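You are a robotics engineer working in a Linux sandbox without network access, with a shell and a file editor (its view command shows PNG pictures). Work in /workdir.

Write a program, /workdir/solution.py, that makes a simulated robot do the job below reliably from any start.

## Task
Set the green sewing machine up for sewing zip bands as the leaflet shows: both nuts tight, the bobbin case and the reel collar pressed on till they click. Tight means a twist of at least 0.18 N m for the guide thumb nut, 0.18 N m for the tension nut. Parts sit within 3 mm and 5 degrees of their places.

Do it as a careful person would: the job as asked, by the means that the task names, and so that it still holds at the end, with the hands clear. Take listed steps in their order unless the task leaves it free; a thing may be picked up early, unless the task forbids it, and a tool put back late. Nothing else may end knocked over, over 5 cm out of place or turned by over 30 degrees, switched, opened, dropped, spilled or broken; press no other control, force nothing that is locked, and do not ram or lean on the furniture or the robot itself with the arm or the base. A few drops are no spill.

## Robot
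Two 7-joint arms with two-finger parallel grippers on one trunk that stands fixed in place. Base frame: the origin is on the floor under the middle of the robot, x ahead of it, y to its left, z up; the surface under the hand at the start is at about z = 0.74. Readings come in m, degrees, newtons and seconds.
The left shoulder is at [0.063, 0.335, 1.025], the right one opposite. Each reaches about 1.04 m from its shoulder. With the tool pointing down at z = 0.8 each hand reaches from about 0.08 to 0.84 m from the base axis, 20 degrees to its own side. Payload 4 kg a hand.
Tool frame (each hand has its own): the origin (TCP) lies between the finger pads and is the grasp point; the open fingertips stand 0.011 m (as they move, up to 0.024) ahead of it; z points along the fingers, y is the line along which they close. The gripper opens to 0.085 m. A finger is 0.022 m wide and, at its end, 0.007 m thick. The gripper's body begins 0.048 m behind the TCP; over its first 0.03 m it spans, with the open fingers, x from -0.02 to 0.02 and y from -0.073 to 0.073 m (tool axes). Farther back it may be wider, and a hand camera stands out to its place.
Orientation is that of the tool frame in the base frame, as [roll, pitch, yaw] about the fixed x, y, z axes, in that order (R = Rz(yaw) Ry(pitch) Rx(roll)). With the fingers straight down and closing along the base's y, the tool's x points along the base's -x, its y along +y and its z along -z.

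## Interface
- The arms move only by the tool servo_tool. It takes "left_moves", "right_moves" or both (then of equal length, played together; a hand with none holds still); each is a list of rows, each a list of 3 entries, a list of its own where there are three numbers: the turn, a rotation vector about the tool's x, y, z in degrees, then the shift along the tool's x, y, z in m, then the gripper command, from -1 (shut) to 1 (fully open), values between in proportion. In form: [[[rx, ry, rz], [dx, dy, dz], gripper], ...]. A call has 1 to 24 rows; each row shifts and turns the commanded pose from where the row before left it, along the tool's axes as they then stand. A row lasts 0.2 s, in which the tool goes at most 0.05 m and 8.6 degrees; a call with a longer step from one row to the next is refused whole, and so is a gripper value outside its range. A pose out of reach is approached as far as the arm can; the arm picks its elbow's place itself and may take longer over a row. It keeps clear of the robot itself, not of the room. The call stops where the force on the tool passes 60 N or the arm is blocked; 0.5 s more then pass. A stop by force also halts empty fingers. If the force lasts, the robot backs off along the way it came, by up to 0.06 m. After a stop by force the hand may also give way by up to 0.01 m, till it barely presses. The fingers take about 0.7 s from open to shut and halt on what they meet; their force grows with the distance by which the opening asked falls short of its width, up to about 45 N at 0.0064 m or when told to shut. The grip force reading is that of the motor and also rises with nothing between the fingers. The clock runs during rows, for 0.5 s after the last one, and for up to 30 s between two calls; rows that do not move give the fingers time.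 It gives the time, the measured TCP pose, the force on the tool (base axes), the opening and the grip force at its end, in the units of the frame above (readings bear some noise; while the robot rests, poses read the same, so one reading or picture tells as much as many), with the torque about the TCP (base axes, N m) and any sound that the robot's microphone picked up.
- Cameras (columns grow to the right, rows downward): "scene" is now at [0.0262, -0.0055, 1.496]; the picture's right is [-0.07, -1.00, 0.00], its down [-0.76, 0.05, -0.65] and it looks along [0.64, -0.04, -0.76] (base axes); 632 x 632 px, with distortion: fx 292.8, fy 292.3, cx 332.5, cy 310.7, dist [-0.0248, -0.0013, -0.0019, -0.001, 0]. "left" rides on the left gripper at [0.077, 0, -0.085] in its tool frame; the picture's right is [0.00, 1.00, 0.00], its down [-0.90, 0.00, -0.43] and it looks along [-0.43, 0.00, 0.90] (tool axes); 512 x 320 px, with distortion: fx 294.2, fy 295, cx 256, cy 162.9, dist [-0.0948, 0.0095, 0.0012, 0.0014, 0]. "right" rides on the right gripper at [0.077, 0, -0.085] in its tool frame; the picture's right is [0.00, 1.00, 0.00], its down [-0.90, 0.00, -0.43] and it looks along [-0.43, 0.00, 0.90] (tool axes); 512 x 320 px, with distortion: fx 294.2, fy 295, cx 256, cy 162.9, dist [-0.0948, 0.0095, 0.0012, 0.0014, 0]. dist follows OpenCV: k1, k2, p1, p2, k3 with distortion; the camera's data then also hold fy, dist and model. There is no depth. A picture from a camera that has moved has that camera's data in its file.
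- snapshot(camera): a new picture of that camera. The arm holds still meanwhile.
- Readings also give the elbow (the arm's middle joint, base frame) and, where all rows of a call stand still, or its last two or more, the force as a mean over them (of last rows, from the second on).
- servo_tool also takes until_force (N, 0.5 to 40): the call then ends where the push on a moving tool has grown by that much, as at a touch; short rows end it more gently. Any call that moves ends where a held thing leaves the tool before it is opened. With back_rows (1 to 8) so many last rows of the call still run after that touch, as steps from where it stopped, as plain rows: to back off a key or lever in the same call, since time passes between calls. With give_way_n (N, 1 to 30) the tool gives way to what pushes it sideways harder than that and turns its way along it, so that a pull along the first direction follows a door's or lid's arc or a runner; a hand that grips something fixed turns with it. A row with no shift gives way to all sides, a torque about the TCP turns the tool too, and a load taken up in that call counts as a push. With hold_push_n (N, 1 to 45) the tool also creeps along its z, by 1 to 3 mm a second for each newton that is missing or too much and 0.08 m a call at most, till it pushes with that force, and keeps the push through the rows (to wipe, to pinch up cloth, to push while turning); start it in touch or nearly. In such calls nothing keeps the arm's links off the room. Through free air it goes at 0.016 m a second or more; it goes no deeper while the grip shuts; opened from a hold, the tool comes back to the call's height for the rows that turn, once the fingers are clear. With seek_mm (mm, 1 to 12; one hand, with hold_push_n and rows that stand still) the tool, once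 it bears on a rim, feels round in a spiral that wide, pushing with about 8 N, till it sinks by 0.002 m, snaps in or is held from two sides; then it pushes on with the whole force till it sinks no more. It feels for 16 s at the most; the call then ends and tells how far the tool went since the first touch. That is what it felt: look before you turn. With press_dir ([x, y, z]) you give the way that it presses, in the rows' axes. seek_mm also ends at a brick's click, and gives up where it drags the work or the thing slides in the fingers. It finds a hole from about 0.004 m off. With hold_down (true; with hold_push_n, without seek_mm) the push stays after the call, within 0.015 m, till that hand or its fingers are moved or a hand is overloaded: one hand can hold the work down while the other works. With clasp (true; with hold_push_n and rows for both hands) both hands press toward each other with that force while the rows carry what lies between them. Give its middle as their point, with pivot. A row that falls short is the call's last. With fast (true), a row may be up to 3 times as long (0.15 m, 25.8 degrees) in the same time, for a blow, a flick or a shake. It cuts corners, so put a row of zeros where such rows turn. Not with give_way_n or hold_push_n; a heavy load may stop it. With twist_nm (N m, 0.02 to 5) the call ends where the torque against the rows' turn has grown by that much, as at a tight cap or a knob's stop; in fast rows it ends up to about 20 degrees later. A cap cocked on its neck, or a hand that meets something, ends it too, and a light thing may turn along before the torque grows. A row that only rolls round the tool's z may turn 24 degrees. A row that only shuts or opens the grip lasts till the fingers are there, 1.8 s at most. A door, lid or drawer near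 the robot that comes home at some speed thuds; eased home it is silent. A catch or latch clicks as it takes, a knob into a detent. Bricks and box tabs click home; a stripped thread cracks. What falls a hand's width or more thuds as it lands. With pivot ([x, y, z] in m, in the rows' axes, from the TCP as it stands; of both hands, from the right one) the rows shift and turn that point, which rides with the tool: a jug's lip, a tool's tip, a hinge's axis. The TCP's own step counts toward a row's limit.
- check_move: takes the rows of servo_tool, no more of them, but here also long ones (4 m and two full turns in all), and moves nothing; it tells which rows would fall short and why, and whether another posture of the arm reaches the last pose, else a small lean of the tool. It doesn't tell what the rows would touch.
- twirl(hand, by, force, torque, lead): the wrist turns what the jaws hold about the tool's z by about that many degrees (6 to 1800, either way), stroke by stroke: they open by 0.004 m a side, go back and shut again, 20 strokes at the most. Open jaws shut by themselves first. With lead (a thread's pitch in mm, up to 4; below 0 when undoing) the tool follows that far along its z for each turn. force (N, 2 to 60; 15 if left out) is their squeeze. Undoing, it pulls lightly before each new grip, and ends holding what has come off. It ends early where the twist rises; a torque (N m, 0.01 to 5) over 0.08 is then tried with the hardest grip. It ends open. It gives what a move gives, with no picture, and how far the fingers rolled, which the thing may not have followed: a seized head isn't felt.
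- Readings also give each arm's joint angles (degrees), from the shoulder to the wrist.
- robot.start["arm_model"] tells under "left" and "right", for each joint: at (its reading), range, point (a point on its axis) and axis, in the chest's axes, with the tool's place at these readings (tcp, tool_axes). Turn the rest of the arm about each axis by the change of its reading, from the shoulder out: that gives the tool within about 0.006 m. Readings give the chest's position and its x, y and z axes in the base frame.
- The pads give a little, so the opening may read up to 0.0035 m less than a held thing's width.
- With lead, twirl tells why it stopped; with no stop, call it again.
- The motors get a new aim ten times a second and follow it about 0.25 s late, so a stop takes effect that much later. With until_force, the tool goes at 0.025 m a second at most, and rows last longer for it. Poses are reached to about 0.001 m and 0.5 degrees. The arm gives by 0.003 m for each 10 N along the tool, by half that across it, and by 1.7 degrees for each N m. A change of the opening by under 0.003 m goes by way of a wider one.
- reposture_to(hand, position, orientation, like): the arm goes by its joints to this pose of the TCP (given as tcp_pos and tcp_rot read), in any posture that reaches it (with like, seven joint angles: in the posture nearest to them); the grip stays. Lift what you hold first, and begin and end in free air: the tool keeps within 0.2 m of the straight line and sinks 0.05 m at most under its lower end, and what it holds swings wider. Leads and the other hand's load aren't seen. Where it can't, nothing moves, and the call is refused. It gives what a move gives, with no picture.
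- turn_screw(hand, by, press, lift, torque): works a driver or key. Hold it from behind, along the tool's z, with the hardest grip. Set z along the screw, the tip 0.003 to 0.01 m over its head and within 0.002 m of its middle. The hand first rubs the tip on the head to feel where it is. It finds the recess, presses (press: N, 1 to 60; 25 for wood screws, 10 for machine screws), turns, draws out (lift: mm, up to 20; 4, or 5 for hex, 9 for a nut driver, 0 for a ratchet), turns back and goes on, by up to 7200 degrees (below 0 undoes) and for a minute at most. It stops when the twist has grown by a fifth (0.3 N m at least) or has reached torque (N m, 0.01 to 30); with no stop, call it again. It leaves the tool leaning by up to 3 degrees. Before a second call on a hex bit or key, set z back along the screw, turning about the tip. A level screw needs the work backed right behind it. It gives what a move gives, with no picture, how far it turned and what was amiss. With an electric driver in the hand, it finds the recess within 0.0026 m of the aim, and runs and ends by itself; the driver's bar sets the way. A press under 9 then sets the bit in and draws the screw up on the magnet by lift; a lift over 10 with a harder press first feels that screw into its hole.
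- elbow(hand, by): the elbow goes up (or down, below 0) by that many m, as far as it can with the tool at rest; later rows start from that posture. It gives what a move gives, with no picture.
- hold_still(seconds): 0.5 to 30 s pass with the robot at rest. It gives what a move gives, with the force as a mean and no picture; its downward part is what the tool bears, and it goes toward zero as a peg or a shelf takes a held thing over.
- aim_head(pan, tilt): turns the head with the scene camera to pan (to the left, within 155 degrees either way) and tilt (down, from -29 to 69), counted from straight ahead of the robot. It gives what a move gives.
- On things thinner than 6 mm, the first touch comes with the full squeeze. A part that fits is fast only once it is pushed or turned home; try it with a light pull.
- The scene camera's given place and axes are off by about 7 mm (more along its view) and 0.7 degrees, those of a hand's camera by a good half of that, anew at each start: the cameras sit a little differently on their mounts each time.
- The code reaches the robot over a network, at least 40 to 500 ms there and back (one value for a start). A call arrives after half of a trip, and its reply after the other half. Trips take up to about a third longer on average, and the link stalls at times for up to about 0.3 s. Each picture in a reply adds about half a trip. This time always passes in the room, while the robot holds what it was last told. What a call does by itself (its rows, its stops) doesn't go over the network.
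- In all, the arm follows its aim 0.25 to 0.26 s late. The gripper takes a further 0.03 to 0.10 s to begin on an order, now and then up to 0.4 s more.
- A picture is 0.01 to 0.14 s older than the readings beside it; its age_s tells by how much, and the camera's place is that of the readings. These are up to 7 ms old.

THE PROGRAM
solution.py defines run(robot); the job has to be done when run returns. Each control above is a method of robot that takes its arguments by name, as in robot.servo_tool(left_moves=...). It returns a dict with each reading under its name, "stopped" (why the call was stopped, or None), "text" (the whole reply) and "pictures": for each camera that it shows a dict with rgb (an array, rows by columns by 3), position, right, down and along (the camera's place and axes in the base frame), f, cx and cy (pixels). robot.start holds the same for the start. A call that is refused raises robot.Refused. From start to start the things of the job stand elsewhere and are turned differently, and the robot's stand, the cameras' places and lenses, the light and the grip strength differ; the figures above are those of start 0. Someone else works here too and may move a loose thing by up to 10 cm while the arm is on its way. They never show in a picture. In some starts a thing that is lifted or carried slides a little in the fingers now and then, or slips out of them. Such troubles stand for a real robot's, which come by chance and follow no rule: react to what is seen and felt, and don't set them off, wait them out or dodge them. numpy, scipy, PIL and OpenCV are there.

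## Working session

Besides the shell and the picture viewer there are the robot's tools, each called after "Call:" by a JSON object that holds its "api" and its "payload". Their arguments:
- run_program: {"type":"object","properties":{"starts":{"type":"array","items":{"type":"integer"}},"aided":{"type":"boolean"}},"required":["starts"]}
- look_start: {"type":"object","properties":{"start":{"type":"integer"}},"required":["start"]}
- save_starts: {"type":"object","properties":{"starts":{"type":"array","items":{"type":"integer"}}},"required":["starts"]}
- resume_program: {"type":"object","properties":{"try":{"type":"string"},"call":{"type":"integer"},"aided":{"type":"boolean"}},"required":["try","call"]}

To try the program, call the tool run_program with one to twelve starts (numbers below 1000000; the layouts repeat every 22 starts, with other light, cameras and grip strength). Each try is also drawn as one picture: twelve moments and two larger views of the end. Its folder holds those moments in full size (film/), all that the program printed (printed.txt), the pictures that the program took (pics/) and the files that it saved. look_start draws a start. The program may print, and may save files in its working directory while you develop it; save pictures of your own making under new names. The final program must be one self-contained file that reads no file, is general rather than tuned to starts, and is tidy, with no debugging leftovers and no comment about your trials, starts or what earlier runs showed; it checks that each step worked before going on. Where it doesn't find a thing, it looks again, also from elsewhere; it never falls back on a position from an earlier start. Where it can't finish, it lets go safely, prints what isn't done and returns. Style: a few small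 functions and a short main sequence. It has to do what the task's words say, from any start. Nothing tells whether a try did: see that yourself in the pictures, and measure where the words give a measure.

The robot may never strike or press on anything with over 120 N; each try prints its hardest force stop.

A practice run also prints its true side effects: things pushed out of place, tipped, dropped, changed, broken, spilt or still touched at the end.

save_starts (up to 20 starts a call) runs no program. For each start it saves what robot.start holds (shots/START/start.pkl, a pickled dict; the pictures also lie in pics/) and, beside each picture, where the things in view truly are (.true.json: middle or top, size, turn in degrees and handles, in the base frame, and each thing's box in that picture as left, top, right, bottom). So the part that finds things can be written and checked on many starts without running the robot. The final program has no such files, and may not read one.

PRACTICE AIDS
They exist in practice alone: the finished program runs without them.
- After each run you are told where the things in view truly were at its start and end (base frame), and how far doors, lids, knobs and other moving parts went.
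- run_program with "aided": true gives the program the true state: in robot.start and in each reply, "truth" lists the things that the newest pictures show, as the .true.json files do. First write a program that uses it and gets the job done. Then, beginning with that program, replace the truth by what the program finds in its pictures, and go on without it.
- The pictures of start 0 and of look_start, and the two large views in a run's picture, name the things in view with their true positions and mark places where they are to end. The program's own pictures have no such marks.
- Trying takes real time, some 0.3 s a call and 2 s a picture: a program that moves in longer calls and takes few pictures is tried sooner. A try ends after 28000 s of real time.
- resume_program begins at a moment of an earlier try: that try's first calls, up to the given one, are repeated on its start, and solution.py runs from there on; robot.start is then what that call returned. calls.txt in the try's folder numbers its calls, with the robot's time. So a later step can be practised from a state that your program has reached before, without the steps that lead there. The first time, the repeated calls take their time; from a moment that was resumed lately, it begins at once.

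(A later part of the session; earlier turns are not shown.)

```bash
cd /workdir && ls -la . src dev
```

```text
.:
total 52
drwxr-xr-x  9 agent agent 4096 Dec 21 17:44 .
drwxr-xr-x 22 root  root  4096 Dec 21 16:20 ..
drwxr-xr-x  2 agent agent 4096 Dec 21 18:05 dev
drwxr-xr-x  2 agent agent 4096 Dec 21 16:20 pics
drwxr-xr-x 46 agent agent 4096 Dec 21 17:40 runs
drwxr-xr-x 24 agent agent 4096 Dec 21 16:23 shots
-rw-r--r--  1 agent agent 6599 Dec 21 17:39 solution.py
drwxr-xr-x  2 agent agent 4096 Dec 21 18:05 src
drwxr-xr-x  3 agent agent 4096 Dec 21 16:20 start0
drwxr-xr-x  2 agent agent 4096 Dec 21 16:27 v

dev:
total 376
drwxr-xr-x 2 agent agent   4096 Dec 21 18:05 .
drwxr-xr-x 9 agent agent   4096 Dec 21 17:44 ..
-rw-r--r-- 1 agent agent 203234 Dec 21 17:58 R.pkl
-rw-r--r-- 1 agent agent   2346 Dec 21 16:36 ba.py
-rw-r--r-- 1 agent agent   1678 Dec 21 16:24 base0.py
-rw-r--r-- 1 agent agent   3121 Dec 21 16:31 base1.py
-rw-r--r-- 1 agent agent   3860 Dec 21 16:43 base2.py
-rw-r--r-- 1 agent agent   5930 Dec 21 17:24 base3.py
-rw-r--r-- 1 agent agent    186 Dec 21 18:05 build.py
-rw-r--r-- 1 agent agent  10770 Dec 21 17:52 cal.pkl
-rw-r--r-- 1 agent agent   1343 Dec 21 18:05 collect.py
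-rw-r--r-- 1 agent agent    922 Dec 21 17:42 data.py
-rw-r--r-- 1 agent agent   1663 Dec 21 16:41 geo.pkl
-rw-r--r-- 1 agent agent   6120 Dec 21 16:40 geo.py
-rw-r--r-- 1 agent agent   1067 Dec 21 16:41 geo2.py
-rw-r--r-- 1 agent agent    914 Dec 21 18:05 hooks.py
-rw-r--r-- 1 agent agent   1164 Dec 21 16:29 kin0.py
-rw-r--r-- 1 agent agent   1756 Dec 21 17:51 lib.py
-rw-r--r-- 1 agent agent   1937 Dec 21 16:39 meas.py
-rw-r--r-- 1 agent agent    705 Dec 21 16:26 mont.py
-rw-r--r-- 1 agent agent    559 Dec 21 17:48 t_close.py
-rw-r--r-- 1 agent agent   1946 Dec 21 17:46 t_col.py
-rw-r--r-- 1 agent agent   1069 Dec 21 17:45 t_crops.py
-rw-r--r-- 1 agent agent   1182 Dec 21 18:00 t_dims.py
-rw-r--r-- 1 agent agent   1980 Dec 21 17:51 t_find.py
-rw-r--r-- 1 agent agent    429 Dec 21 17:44 t_machine.py
-rw-r--r-- 1 agent agent   1835 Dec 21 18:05 t_plan.py
-rw-r--r-- 1 agent agent  55145 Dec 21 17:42 truth.pkl

src:
total 60
drwxr-xr-x 2 agent agent  4096 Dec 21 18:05 .
drwxr-xr-x 9 agent agent  4096 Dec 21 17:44 ..
-rw-r--r-- 1 agent agent  6742 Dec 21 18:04 a_geometry.py
-rw-r--r-- 1 agent agent 11881 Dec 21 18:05 b_camera.py
-rw-r--r-- 1 agent agent 11097 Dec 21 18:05 c_parts.py
-rw-r--r-- 1 agent agent 11649 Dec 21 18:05 d_arm.py
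-rw-r--r-- 1 agent agent  5470 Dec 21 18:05 e_bench.py
```

```bash
cd /workdir && cat src/a_geometry.py src/b_camera.py
```

```text
"""Sets the green sewing machine up for zip bands, in the order of its leaflet.

Lengths are in mm, angles in degrees, poses are 4 x 4 matrices in the base frame.
"""
import functools
import itertools
from dataclasses import dataclass, field

import cv2
import numpy as np
from scipy.sparse.csgraph import dijkstra
from scipy.spatial.transform import Rotation

TABLE = 740.0
UP = np.array([0.0, 0.0, 1.0])


class Trouble(Exception):
    """A step did not work."""


# ---------------------------------------------------------------- geometry

def turn(vector):
    return Rotation.from_rotvec(np.radians(vector)).as_matrix()


def turn_vector(matrix):
    return np.degrees(Rotation.from_matrix(matrix).as_rotvec())


def pose(position=(0, 0, 0), rotation=(0, 0, 0)):
    """A pose from a position and a rotation vector or matrix."""
    result = np.eye(4)
    result[:3, :3] = rotation if np.ndim(rotation) == 2 else turn(rotation)
    result[:3, 3] = position
    return result


def apply(frame, points):
    return np.asarray(points) @ frame[:3, :3].T + frame[:3, 3]


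def raised(frame, height):
    return pose(UP * height) @ frame


def inverse(frame):
    return np.linalg.inv(frame)


def length(vectors):
    return np.linalg.norm(vectors, axis=-1)


def tilt(frame):
    return np.degrees(np.arccos(np.clip(frame[2, 2], -1, 1)))


def ring(radius, z, centre=(0, 0), count=32):
    angle = np.arange(count) * 2 * np.pi / count
    return np.c_[centre[0] + radius * np.cos(angle), centre[1] + radius * np.sin(angle), np.full(count, z)]


def corners(*ranges):
    return np.array(list(itertools.product(*ranges)), float)


@dataclass
class Solid:
    """A box or, with a radius, a cylinder, which may narrow upward by taper per mm."""
    frame: np.ndarray
    half: np.ndarray
    radius: float = 0.0
    taper: float = 0.0

    def moved(self, frame):
        return Solid(frame @ self.frame, self.half, self.radius, self.taper)

    def distance(self, points):
        local = (points - self.frame[:3, 3]) @ self.frame[:3, :3]
        x, y, z = np.moveaxis(np.abs(local) - self.half, -1, 0)
        if self.radius:
            side = np.hypot(local[..., 0], local[..., 1]) - self.radius + self.taper * local[..., 2]
        else:
            side = np.hypot(np.maximum(x, 0), np.maximum(y, 0)) + np.minimum(np.maximum(x, y), 0)
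        return np.hypot(np.maximum(side, 0), np.maximum(z, 0)) + np.minimum(np.maximum(side, z), 0)

    def hides(self, eye, points):
        back = inverse(self.frame)
        start = apply(back, points)
        way = apply(back, eye) - start + 1e-9
        half = self.half - 0.5
        a, b = (-half - start) / way, (half - start) / way
        enter, leave = np.minimum(a, b).max(-1), np.maximum(a, b).min(-1)
        return (enter < leave) & (leave > 0) & (enter < 1)


def box(xs, ys, zs):
    ranges = np.array([xs, ys, zs], float)
    return Solid(pose(ranges.mean(1)), np.ptp(ranges, axis=1) / 2)


def rod(radius, zs, centre=(0, 0), taper=0.0):
    return Solid(pose([*centre, np.mean(zs)]), np.array([radius, radius, np.ptp(zs) / 2]), radius, taper)


# ---------------------------------------------------------------- the machine
# Its frame lies on the table under the middle of the bed: x to the right, y to the back.

BED = 35.7
BAY, PIN, STUD = (-128, 5), (-28, -60), (4, -60)
TOP_POST, CONE_POST, REEL_POST = (5.4, 14.6), (222, 20), (-222, -35)
BOLTS = corners((-248, 248), (-82, 82))
BODY = [
    box((-260, 260), (-94, 94), (0, 10)),
    box((-180, 180), (-88, -29), (10, BED)), box((-180, 180), (39, 88), (10, BED)),
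    box((-180, -162), (-88, 88), (10, BED)), box((-94, 180), (-88, 88), (10, BED)),
    box((-87, -35), (-13, 43), (110, 215)), box((-35, 100), (-8.5, 40), (150, 206)),
    box((85, 152), (-20, 52), (BED, 210)), box((150, 172), (-17, 49), (142, 208)),
]
CONTROLS = [rod(9, (215, 228), (-67, 20)), box((-65, -55), (-36, -13), (174, 186)),
            box((-75, -50), (-5, 30), (BED, 110)), box((108, 136), (-31, -20), (101, 129))]
POSTS = [rod(3, (BED, 47), PIN), rod(3, (BED, 56), STUD), rod(3, (211, 254), TOP_POST),
         rod(5, (16, 88), CONE_POST), rod(5, (14, 60), REEL_POST)] + [rod(6, (10, 14), bolt) for bolt in BOLTS]
SEATS = [rod(11, (206, 211), TOP_POST), rod(10, (10, 16), CONE_POST), rod(32, (10, 14), REEL_POST),
         rod(20.4, (10, 18.5), BAY)]


# ---------------------------------------------------------------- the hand

def fingertip(opening):
    """How far the fingertips stand ahead of the TCP."""
    return np.sqrt(57.5 ** 2 - (opening / 2 - 5.5) ** 2) - 33.2


def linkage(opening):
    """The outer joints (y, z) of a finger's linkage, from the palm outward."""
    swing = np.arccos((opening / 2 - 5.5) / 57.5) - 0.99
    elbow = np.array([30.6 + 31.7 * np.cos(swing), -83.7 + 31.7 * np.sin(swing)])
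    return elbow, np.array([opening / 2 + 25.7, fingertip(opening) - 51])


def hand_spheres(opening):
    """Rows (x, y, z, radius) that cover hand and wrist; the first FINGER_SPHERES are the pads."""
    face, tip = opening / 2, fingertip(opening)
    elbow, knuckle = linkage(opening)
    pads = [(x, face + y, tip - 2.5, 2.5) for x in (-8.5, 0, 8.5) for y in (2.5, 5)]
    pads += [(x, face + 6.5, tip - z, 6.5) for x in (-4.5, 4.5) for z in (11, 20, 29)]
    links = [(x, *(elbow + (knuckle - elbow) * t), 9) for x in (-7, 7) for t in (0, 0.33, 0.67, 1)]
    links += [(x, face + 15, tip - 40, 10) for x in (-8, 8)]
    links += [(x, 14 + face * t, -75 + (tip + 30) * t, 9) for x in (-10, 10) for t in (0.3, 0.7)]
    links += [(0, 40, -80, 16), (0, 12, -100, 30), (50, 30, -151, 20), (66, 25, -151, 17)]
    body = [(-42, 0, -94, 15), (-42, 0, -110, 15), (81, 0, -98, 22), (55, 0, -115, 18), (64, 0, -151, 18)]
    body += [(0, 0, -z, 39) for z in (115, 140, 165, 190, 215)] + [(0, 0, -z, 49) for z in (255, 282, 310)]
    mirror = np.array([1, -1, 1, 1])
    return np.vstack([pads, pads * mirror, links, links * mirror, body])


FINGER_SPHERES = 24


def finger_outlines(opening):
    """Convex point sets that cover what the hand's camera sees of the fingers."""
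    face, tip = opening / 2, fingertip(opening)
    elbow, knuckle = linkage(opening)
    pad = np.vstack([corners((-11, 11), (face, face + 8), (tip, tip - 38)),
                     corners((-11, 11), [face + 14], (tip - 6, tip - 38))])
    links = np.vstack([corners((-19, 19), (face + 1, face + 14), [tip - 37]), corners((-19, 19), [5], [-72]),
                       corners((-15, 15), [face + 16], [tip - 26]),
                       corners((-15, 15), [knuckle[0] + 8], [knuckle[1] + 7]),
                       corners((-15, 15), [elbow[0] + 9], [max(elbow[1], -75)])])
    return [piece * [1, side, 1] for piece in (pad, links) for side in (1, -1)]


# ---------------------------------------------------------------- pictures

@dataclass
class Camera:
    """What is learnt about a hand's camera: its pose on the tool and how it shows the table's wood."""
    mount: np.ndarray
    wood: np.ndarray = None


class Shot:
    """A picture of a hand's camera with the tool pose that it was taken from."""

    def __init__(self, picture, camera, tool, opening):
        self.camera, self.tool = camera, tool
        self.rgb = picture["rgb"].astype(np.float32)
        self.focal = np.array([picture["f"], picture["fy"]])
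        self.centre = np.array([picture["cx"], picture["cy"]])
        self.lens = np.array(picture["dist"], float)
        self.clear = np.zeros(self.rgb.shape[:2], np.uint8)
        self.clear[2:-2, 2:-2] = 1
        for piece in finger_outlines(opening):
            hull = cv2.convexHull(self.project(apply(tool, piece)).round().astype(np.int32))
            cv2.fillConvexPoly(self.clear, hull, 0)
        self.clear = cv2.erode(self.clear, np.ones((7, 7), np.uint8))

    @property
    def frame(self):
        return self.tool @ self.camera.mount

    @property
    def eye(self):
        return self.frame[:3, 3]

    def project(self, points):
        frame = self.frame
        local = (points - frame[:3, 3]) @ frame[:3, :3]
        flat = local[..., :2] / np.maximum(local[..., 2:], 1.0)
        r2 = np.minimum((flat ** 2).sum(-1, keepdims=True), 2.0)
        k1, k2, p1, p2 = self.lens[:4]
        skew = np.array([p2, p1])
        bent = flat * (1 + k1 * r2 + k2 * r2 ** 2 + 2 * (flat @ skew)[..., None]) + skew * r2
        return bent * self.focal + self.centre

    def on_level(self, pixels, z):
        """Where the rays through these pixels come down to the height z."""
        bent = (np.reshape(pixels, (-1, 1, 2)) - self.centre) / self.focal
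        flat = cv2.undistortPoints(bent, np.eye(3), self.lens)[:, 0]
        rays = np.c_[flat, np.ones(len(flat))] @ self.frame[:3, :3].T
        return self.eye + rays * ((z - self.eye[2]) / np.minimum(rays[:, 2], -0.05))[:, None]

    def colours(self):
        """Maps from 0 to 1 of how much each pixel shows each material."""
        redness, blueness, light = log_colour(cv2.GaussianBlur(self.rgb, (0, 0), 0.7))
        redness, blueness = redness - self.camera.wood[0], blueness - self.camera.wood[1]
        tint = -redness - 0.38 * blueness - 0.1
        wood = (abs(redness) < 0.08) & (abs(blueness) < 0.2) & (self.clear > 0)
        green = (tint > 0.1) & (abs(blueness - 0.31) < 0.08) & (self.clear > 0)
        light = light - np.median(np.r_[light[wood], light[green] - 0.15, np.median(light)])
        grey = ramp(redness, -0.08, -0.16) * ramp(tint, 0.11, 0.06) * ramp(blueness, 0.62, 0.52)
        maps = dict(grey=grey, black=grey * ramp(light, 0.1, -0.4), metal=grey * ramp(light, -0.6, -0.25),
                    cream=grey * ramp(light, -0.4, -0.1) * ramp(blueness, 0.42, 0.34),
                    red=ramp(redness, 0.15, 0.3) * ramp(blueness, -0.05, 0.08),
                    blue=ramp(blueness, 0.48, 0.6) * ramp(redness, -0.3, -0.4),
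                    brass=ramp(tint, -0.02, 0.06) * ramp(blueness, 0.0, -0.15),
                    dark=ramp(light - cv2.GaussianBlur(light, (0, 0), 4), -0.1, -0.5),
                    wood=ramp(abs(redness), 0.14, 0.08) * ramp(tint, 0.0, -0.04))
        return {name: (values * self.clear).astype(np.float32) for name, values in maps.items()}

    def sees(self, points, solids=()):
        seen = read(self.clear, self.project(points), cv2.INTER_NEAREST) > 0
        for solid in solids:
            seen &= ~solid.hides(self.eye, points)
        return seen


def ramp(values, zero, one):
    return np.clip((values - zero) / (one - zero), 0, 1)


def log_colour(rgb):
    red, green, blue = np.moveaxis(np.log(rgb + 4), -1, 0)
    return red - green, blue - green, green


def learn_wood(shots):
    """Sets the colour of the table's wood for the camera of these shots; other colours count from it."""
    redness, blueness, _ = log_colour(np.vstack([shot.rgb[shot.clear > 0][::7] for shot in shots]))
    brown = (redness > 0.15) & (redness < 0.7) & (blueness < -0.2)
    shots[0].camera.wood = np.median(redness[brown]), np.median(blueness[brown])


def read(image, pixels, interpolation=cv2.INTER_LINEAR):
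    """The image's values at an array of pixels of any shape; 0 outside."""
    flat = np.clip(pixels, -9, 9999).astype(np.float32).reshape(len(pixels), -1, 2)
    values = cv2.remap(image, flat, None, interpolation)
    return values.reshape(pixels.shape[:-1] + image.shape[2:])


def edge_offsets(strength, steps, reach):
    """Picks a peak in each row of edge strengths, favouring near ones; gives its offset and strength."""
    inner = strength[:, 1:-1]
    peaks = inner * ((inner >= strength[:, 2:]) & (inner > strength[:, :-2]))
    best = np.argmax(peaks * np.exp(-(steps[1:-1] / reach) ** 2), axis=1) + 1
    a, b, c = (strength[np.arange(len(best)), best + i] for i in (-1, 0, 1))
    fine = np.clip(0.5 * (a - c) / np.minimum(a - 2 * b + c, -1e-6), -1, 1)
    return steps[best] + fine * (steps[1] - steps[0]), b * (peaks.max(1) > 0)


def slopes(image, pixels, normals, reach):
    """The image's change per pixel along the normals, out to reach on both sides."""
    steps = np.arange(-reach - 1, reach + 1.01, 0.5)
    line = pixels[:, None] + normals[:, None] * steps[:, None]
    sideways = (normals[:, ::-1] * [1, -1])[:, None]
    profile = sum(read(image, line + k * sideways, cv2.INTER_CUBIC) for k in (-1, 0, 1)) / 3
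    return profile[:, 2:] - profile[:, :-2], steps[1:-1]


def robust_step(jacobian, offsets, weights, spread, prior, slack):
    """The change of the unknowns that best explains the offsets, and draws them by prior within slack."""
    step = np.zeros(len(prior))
    for _ in range(6):
        w = weights / (1 + ((offsets - jacobian @ step) / spread) ** 2)
        step = np.linalg.solve(jacobian.T @ (jacobian * w[:, None]) + np.diag(slack ** -2.0),
                               jacobian.T @ (w * offsets) + prior / slack ** 2)
    return step


def pixel_shifts(shot, points, normals, frame):
    """How far the points' pixels go along the normals per mm and per degree that frame moves in itself."""
    local, base = apply(inverse(frame), points), shot.project(points)
    moves = list(np.eye(3)) + [np.cross(axis, local) * np.pi / 180 for axis in np.eye(3)]
    return np.stack([((shot.project(apply(frame, local + 0.01 * move)) - base) * normals).sum(1) / 0.01
                     for move in moves], axis=1)


# ---------------------------------------------------------------- finding the machine

def greenness(shot):
    redness, blueness, _ = log_colour(shot.rgb)
    return ramp(redness - shot.camera.wood[0], -0.12, -0.34) * ramp(blueness - shot.camera.wood[1], 0.52, 0.42)


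def rough_machine(shots):
    """The bed is the long patch that is green from every side."""
    grid = np.stack(np.meshgrid(np.arange(250, 1000, 4.0), np.arange(-560, 560, 4.0), [TABLE + BED]), -1)[:, :, 0]
    seen = np.array([shot.sees(grid) for shot in shots])
    green = np.array([read(greenness(shot), shot.project(grid)) > 0.5 for shot in shots]) & seen
    patch = ((green.sum(0) > 0.75 * seen.sum(0)) & (seen.sum(0) >= 3)).astype(np.float32)
    best = (0, None)
    for yaw in range(-135, -44, 3):
        axes = turn([0, 0, yaw])
        local = np.abs(np.stack(np.meshgrid(*[np.arange(-220, 221, 4.0)] * 2, [0]), -1)[:, :, 0] @ axes)
        outside = np.maximum(local[..., 0] - 180, local[..., 1] - 88)
        kernel = (outside < 0) / np.sum(outside < 0) - (abs(outside - 15) < 15) / np.sum(abs(outside - 15) < 15)
        match = cv2.filter2D(patch, -1, kernel, borderType=cv2.BORDER_CONSTANT)
        if match.max() > best[0]:
            best = (match.max(), pose([*grid.reshape(-1, 3)[match.argmax(), :2], TABLE], axes))
    if best[0] < 0.4:
        raise Trouble("the sewing machine is not in sight")
    return best[1]


def machine_edges(eye):
    """Sharp edges of the machine as seen from eye, in its frame: points, directions, and +1 or -1 where
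    it is known that the picture gets brighter or darker outward."""
    def loop(points, per_side, sign):
        ways = np.roll(points, -1, 0) - points
        share = (np.arange(per_side)[:, None, None] + 0.5) / per_side
        return np.c_[(points + share * ways).reshape(-1, 3), np.tile(ways, (per_side, 1)),
                     np.full(per_side * len(points), sign)]

    def square(centre, half, z):
        return np.c_[centre + half * np.array([[-1, -1], [1, -1], [1, 1], [-1, 1]]), np.full(4, z)]

    rows = [loop(square((0, 0), np.array([180, 88]), BED), 30, 0), loop(square(BAY, 33.75, BED), 12, 1),
            loop(ring(32.1, 14, REEL_POST), 1, 0)]
    rows += [loop(ring(5.9, 13.7, bolt, 8), 1, 0) for bolt in BOLTS]
    for centre, radius, zs in ((REEL_POST, 5, (25, 55)), (CONE_POST, 5, (30, 75)), (TOP_POST, 3, (222, 245))):
        aside = np.cross(UP, np.r_[centre, 0] - eye)
        for side in (-1, 1):
            rows += [[*(np.r_[centre, z] + aside * side * radius / length(aside)), *UP, 0] for z in np.linspace(*zs, 8)]
    rows = np.vstack(rows)
    return rows[:, :3], rows[:, 3:6] / length(rows[:, 3:6])[:, None], rows[:, 6]


def fit_machine(shots, machine):
    """Fits the machine's pose and both cameras' mounts to the machine's edges in all the shots."""
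    cameras = list({id(shot.camera): shot.camera for shot in shots}.values())
    slack = np.r_[50, 50, 1e-3, 1e-3, 1e-3, 10, np.tile([4, 4, 6, 0.5, 0.5, 0.5], len(cameras))]
    moved = np.zeros(len(slack))
    for reach in (16, 10, 6, 4, 3, 2, 2):
        solids, equations = [solid.moved(machine) for solid in BODY], []
        for shot in shots:
            points, ways, signs = machine_edges(apply(inverse(machine), shot.eye))
            if reach > 5:
                points, ways, signs = points[:120], ways[:120], signs[:120]
            points, ahead = apply(machine, points), apply(machine, points + ways)
            seen = shot.sees(points, solids)
            if seen.sum() < 10:
                continue
            points, pixels, signs = points[seen], shot.project(points[seen]), signs[seen, None]
            along = shot.project(ahead[seen]) - pixels
            normals = along[:, ::-1] * [-1, 1] / length(along)[:, None]
            if reach > 5:
                change, steps = slopes(greenness(shot), pixels, normals, reach)
                strength = np.maximum(-60 * change, 0)
            else:
                change, steps = slopes(shot.rgb, pixels, normals, reach)
                strength = np.where(signs == 0, length(change), np.maximum(signs * change.sum(-1) / 1.7, 0))
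            offsets, strength = edge_offsets(strength, steps, reach)
            jacobian = np.zeros((len(points), len(slack)))
            jacobian[:, :6] = pixel_shifts(shot, points, normals, machine)
            column = 6 + 6 * [camera is shot.camera for camera in cameras].index(True)
            jacobian[:, column:column + 6] = -pixel_shifts(shot, points, normals, shot.frame)
            equations.append(np.c_[jacobian, offsets, np.clip(strength / 12 - 0.2, 0, 1)])
        equations = np.vstack(equations)
        jacobian, offsets, weights = equations[:, :-2], equations[:, -2], equations[:, -1]
        step = robust_step(jacobian, offsets, weights * 4, 0.2 * reach, -moved, slack)
        moved += step
        machine = machine @ pose(step[:3], step[3:6])
        for camera, change in zip(cameras, step[6:].reshape(-1, 6)):
            camera.mount = camera.mount @ pose(change[:3], change[3:])
    misfit = np.median(abs(offsets[weights > 0.3]))
    if misfit > 0.8:
        raise Trouble("the sewing machine's edges do not fit")
    DEBUG.update(moved=moved, misfit=misfit, n=(weights > 0.3).sum())
    return machine
```

```bash
cd /workdir && cat src/c_parts.py
```

```text
# ---------------------------------------------------------------- the parts
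# A part's frame lies in the middle of its underside.

@dataclass(eq=False)
class Part:
    name: str
    solids: list
    holes: list                 # rims that show besides the solids' edges: (radius, z, centre)
    looks: list                 # (material, points of it)
    spot: tuple                 # the blob to search for: (material, middle, radius)
    round: bool = True
    reversible: bool = False    # the same upside down
    pose: np.ndarray = None     # where it was last seen
    done: bool = False

    def at(self, frame):
        return [solid.moved(frame) for solid in self.solids]

    def rims(self):
        """Points and directions along all its sharp edges."""
        loops = [ring(radius, z, centre, 14) for radius, z, centre in self.holes]
        for solid in self.solids:
            x, y, z = solid.half
            if solid.radius:
                shapes = [ring(solid.radius - solid.taper * h, h, count=int(14 + solid.radius)) for h in (-z, z)]
            else:
                shapes = [np.array([[-x, -y, h], [x, -y, h], [x, y, h], [-x, y, h]]) for h in (-z, z)]
                shapes += [corners([a], [b], (-z, z)) for a, b in corners((-x, x), (-y, y)) if z > 4]
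            loops += [apply(solid.frame, shape) for shape in shapes]
        rows = []
        for loop in loops:
            for a, b in zip(loop, np.roll(loop, -1, 0)[:1 if len(loop) == 2 else None]):
                count = round(length(b - a) / 6)
                shares = [0] if len(loop) > 4 else (np.arange(count) + 0.5) / max(count, 1)
                rows += [np.r_[a + (b - a) * share, (b - a) / length(b - a)] for share in shares]
        return np.array(rows)

    def edges(self, eye):
        """Those of its edges and outlines that show from eye, all in its own frame."""
        rows = [self.rims]
        for solid in self.solids:
            if solid.radius and solid.half[2] > 3:
                across = min(solid.radius / max(length(eye[:2]), 1e-6), 1.0)
                for angle in np.arctan2(eye[1], eye[0]) + np.arccos(across) * np.array([-1, 1]):
                    out = np.array([np.cos(angle), np.sin(angle), 0])
                    way = UP - solid.taper * out
                    heights = np.linspace(-0.7, 0.7, int(2 + solid.half[2] / 4))[:, None] * solid.half[2]
                    line = solid.frame[:3, 3] + solid.radius * out + heights * way
                    rows.append(np.c_[line, np.tile(way, (len(line), 1))])
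        rows = np.vstack(rows)
        sight = eye - rows[:, :3]
        probes = rows[:, :3] + np.array([0.8, 2, 4, 7, 11, 17, 26, 40])[:, None, None] * sight / length(sight)[:, None]
        free = np.min([solid.distance(probes).min(0) for solid in self.solids], axis=0) > -0.2
        return rows[free, :3], rows[free, 3:]

    def extent(self):
        return self.rims[:, :3].min(0), self.rims[:, :3].max(0)

    def spheres(self):
        return np.c_[self.rims[::3, :3], np.zeros(len(self.rims[::3]))]


def round_part(name, solids, holes, material, **more):
    radius, height = max(s.radius for s in solids), max(s.frame[2, 3] + s.half[2] for s in solids)
    face = np.vstack([ring(radius * share, height - 2, count=8) for share in (0.55, 0.8)])
    more = {"looks": [(material, face)], "spot": (material, (0, 0, height - 2), radius), **more}
    return Part(name, solids, [(r, z, (0, 0)) for r, z in holes], **more)


def make_parts():
    """The parts in the leaflet's order."""
    disc = dict(name="tension disc", solids=[rod(16, (3, 4))], holes=[(3.6, 7)], material="metal", reversible=True)
    return [
        round_part("bobbin case", [rod(17, (0, 8)), rod(2.4, (8, 13))], [(14, 8)], "black"),
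        round_part("large bobbin", [rod(13, (0, 1)), rod(12, (1, 10)), rod(13, (10, 11))], [(3, 11)], "metal",
                   reversible=True),
        Part("bay cover plate", [box((-33, 33), (-33, 33), (0, 3)), box((-19, -5), (-18, 18), (3, 15))], [],
             [("grey", corners((-28, 8, 28), (-28, 0, 28), [3])), ("black", corners((-15, -9), (-13, 0, 13), [14]))],
             ("grey", (0, 0, 3), 36), round=False),
        Part("zip guide", [box((-52, -49), (-22, 22), (0, 14)), box((-17, -14), (-22, 22), (0, 14)),
                           box((-49, -17), (-22, 22), (0, 3)), box((-14, 52), (-11, 11), (0, 5))],
             [(3.5, 5, (6, 0)), (3.5, 5, (38, 0))],
             [("brass", corners((-47, -33, -19), (-17, 0, 17), [5])), ("brass", corners((-4, 14, 30, 47), (-7, 7), [4]))],
             ("brass", (-33, 0, 5), 23), round=False),
        round_part("guide thumb nut", [rod(8, (0, 4)), rod(13, (4, 16))], [(3.5, 16)], "black"),
        round_part(**disc), round_part(**disc),
        round_part("tension spring", [rod(7, (0, 17.5))], [(4.3, 17)], "grey", reversible=True,
                   looks=[("grey", ring(5.7, 17, count=12)), ("dark", ring(1.5, 16, count=3))]),
        round_part("tension nut", [rod(8, (0, 4)), rod(14, (4, 15))], [(3.5, 16)], "red"),
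        round_part("cone dish", [rod(28.7, (0, 11))], [(26.5, 11)], "black"),
        round_part("small thread cone", [rod(22, (4, 87), taper=0.095), rod(9.5, (87, 102)), rod(24, (0, 4))],
                   [(5.5, 102)], "cream", spot=("cream", (0, 0, 60), 24),
                   looks=[("cream", np.vstack([ring(14, z, count=6) for z in (50, 84)])), ("blue", ring(7.5, 101, count=6))]),
        round_part("zip reel", [rod(28, (0, 30))], [(5.7, 30)], "cream", reversible=True),
        round_part("reel collar", [rod(14, (0, 13))], [(5.3, 13)], "blue", reversible=True),
    ]


# ---------------------------------------------------------------- finding parts

def measure(part, frame, shot, solids, reach):
    """Compares the part's edges at this pose with a shot: their points, normals, offsets and weights."""
    points, ways = part.edges(apply(inverse(frame), shot.eye))
    points, ahead = apply(frame, points), apply(frame, points + ways)
    pixels = shot.project(points)
    along = shot.project(ahead) - pixels
    seen = shot.sees(points, solids) & (length(along) > 0.1)
    if seen.sum() < 0.4 * len(points):
        return None
    normals = along[seen, ::-1] * [-1, 1] / length(along[seen])[:, None]
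    change, steps = slopes(shot.rgb, pixels[seen], normals, reach)
    offsets, strength = edge_offsets(length(change), steps, reach)
    return points[seen], normals, offsets, ramp(strength, 2.5, 12)


def fit_part(part, frame, shots, solids, slack, reaches=(5, 4, 3, 2, 2), axes=None):
    """Moves the pose onto the part's edges in the shots, within slack along and about the given axes
    (the base's if none). Gives the pose and the share of the edges that were found."""
    axes = np.eye(3) if axes is None else axes
    moved, support = np.zeros(6), 0.0
    for reach in reaches:
        handle = pose(apply(frame, np.mean(part.extent, axis=0)), axes)
        found = [(shot, measure(part, frame, shot, solids, reach)) for shot in shots]
        rows = [np.c_[pixel_shifts(shot, *m[:2], handle), m[2], m[3]] for shot, m in found if m]
        if not rows:
            return frame, 0.0
        rows = np.vstack(rows)
        step = robust_step(rows[:, :6], rows[:, 6], rows[:, 7] * 0.5, 0.3 * reach, -moved, np.array(slack, float))
        support = np.mean(rows[:, 7] * np.exp(-((rows[:, 6] - rows[:, :6] @ step) / 0.9) ** 2))
        moved += step
        frame = handle @ pose(step[:3], step[3:]) @ inverse(handle) @ frame
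    return frame, support


def colour_match(part, frames, shots, solids):
    """For a stack of poses, how well the shots show the part's materials there and none of them around it."""
    low, high = part.extent
    if part.round:
        around = ring(high[0] + 3 + 0.3 * high[2], 0.6 * high[2], count=16)
    else:
        around = part.rims[:, :3] + 5 * np.sign(part.rims[:, :3]) * [1, 1, 0]
        around = around[np.min([solid.distance(around) for solid in part.solids], axis=0) > 4.5][::6]
    probes = [(material, points, 1 / len(part.looks)) for material, points in part.looks] + [(part.spot[0], around, -0.7)]
    middles = frames[:, :3, :3] @ part.spot[1] + frames[:, :3, 3]
    total, count = np.zeros(len(frames)), np.full(len(frames), 0.3)
    for shot in shots:
        seen = shot.sees(middles, solids)
        if seen.any():
            for material, points, weight in probes:
                world = points @ frames[seen, :3, :3].transpose(0, 2, 1) + frames[seen, None, :3, 3]
                total[seen] += weight * read(shot.colours[material], shot.project(world)).mean(1)
            count += seen
    return total / count


def blobs(shot, material, radius, count=5):
    """The pixels of the clearest blobs of a material that have about this radius."""
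    size = radius * shot.focal[0] / length(shot.on_level(shot.centre, TABLE + 20)[0] - shot.eye)
    shrink = min(1.0, 5 / size)
    small = cv2.resize(shot.colours[material], None, fx=shrink, fy=shrink, interpolation=cv2.INTER_AREA)
    blob = cv2.GaussianBlur(small, (0, 0), 0.55 * size * shrink) - cv2.GaussianBlur(small, (0, 0), 1.3 * size * shrink)
    rows, columns = np.nonzero((blob == cv2.dilate(blob, np.ones((5, 5)))) & (blob > 0.08))
    best = np.argsort(-blob[rows, columns])[:count]
    return (np.c_[columns, rows][best] + 0.5) / shrink - 0.5


def ground(points, machine):
    """The height of the table, or of the machine's board, bed or seats, under each point."""
    local, height = apply(inverse(machine), points), np.zeros(len(points))
    for solid in BODY[:5] + SEATS[1:]:
        over = solid.distance(np.c_[local[:, :2], np.full(len(local), solid.frame[2, 3])]) < 0
        height[over] = np.maximum(height[over], solid.frame[2, 3] + solid.half[2])
    return TABLE + height


def lies(part):
    """The ways in which the part may rest on the origin's level, as poses."""
    if not part.round:
        turns = [turn([0, 0, yaw]) for yaw in range(0, 360, 12)]
    else:
        turns = [np.eye(3)] + [turn([180, 0, 0])] * (not part.reversible)
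        turns += [turn([0, 0, yaw]) @ turn([90, 0, 0]) for yaw in range(0, 180 if part.reversible else 360, 30)]
    return np.array([pose(-UP * (part.rims[:, :3] @ rotation[2]).min(), rotation) for rotation in turns])


def guesses(part, shots, machine):
    """Poses of the part that would account for the blobs of its material, on the table or raised on a block."""
    material, middle, radius = part.spot
    frames = []
    for shot in shots:
        pixels = blobs(shot, material, radius, 5 if radius > 10 else 12)
        for lie, lift in itertools.product(lies(part) if len(pixels) else (), (0, 8, 16)):
            offset = apply(lie, middle)
            level = ground(shot.on_level(pixels, TABLE + offset[2] + 15), machine)
            for point in shot.on_level(pixels, np.maximum(level, TABLE + lift) + offset[2]):
                frames.append(lie.copy())
                frames[-1][:3, 3] += point - offset
    return np.reshape(frames, (-1, 4, 4))
```

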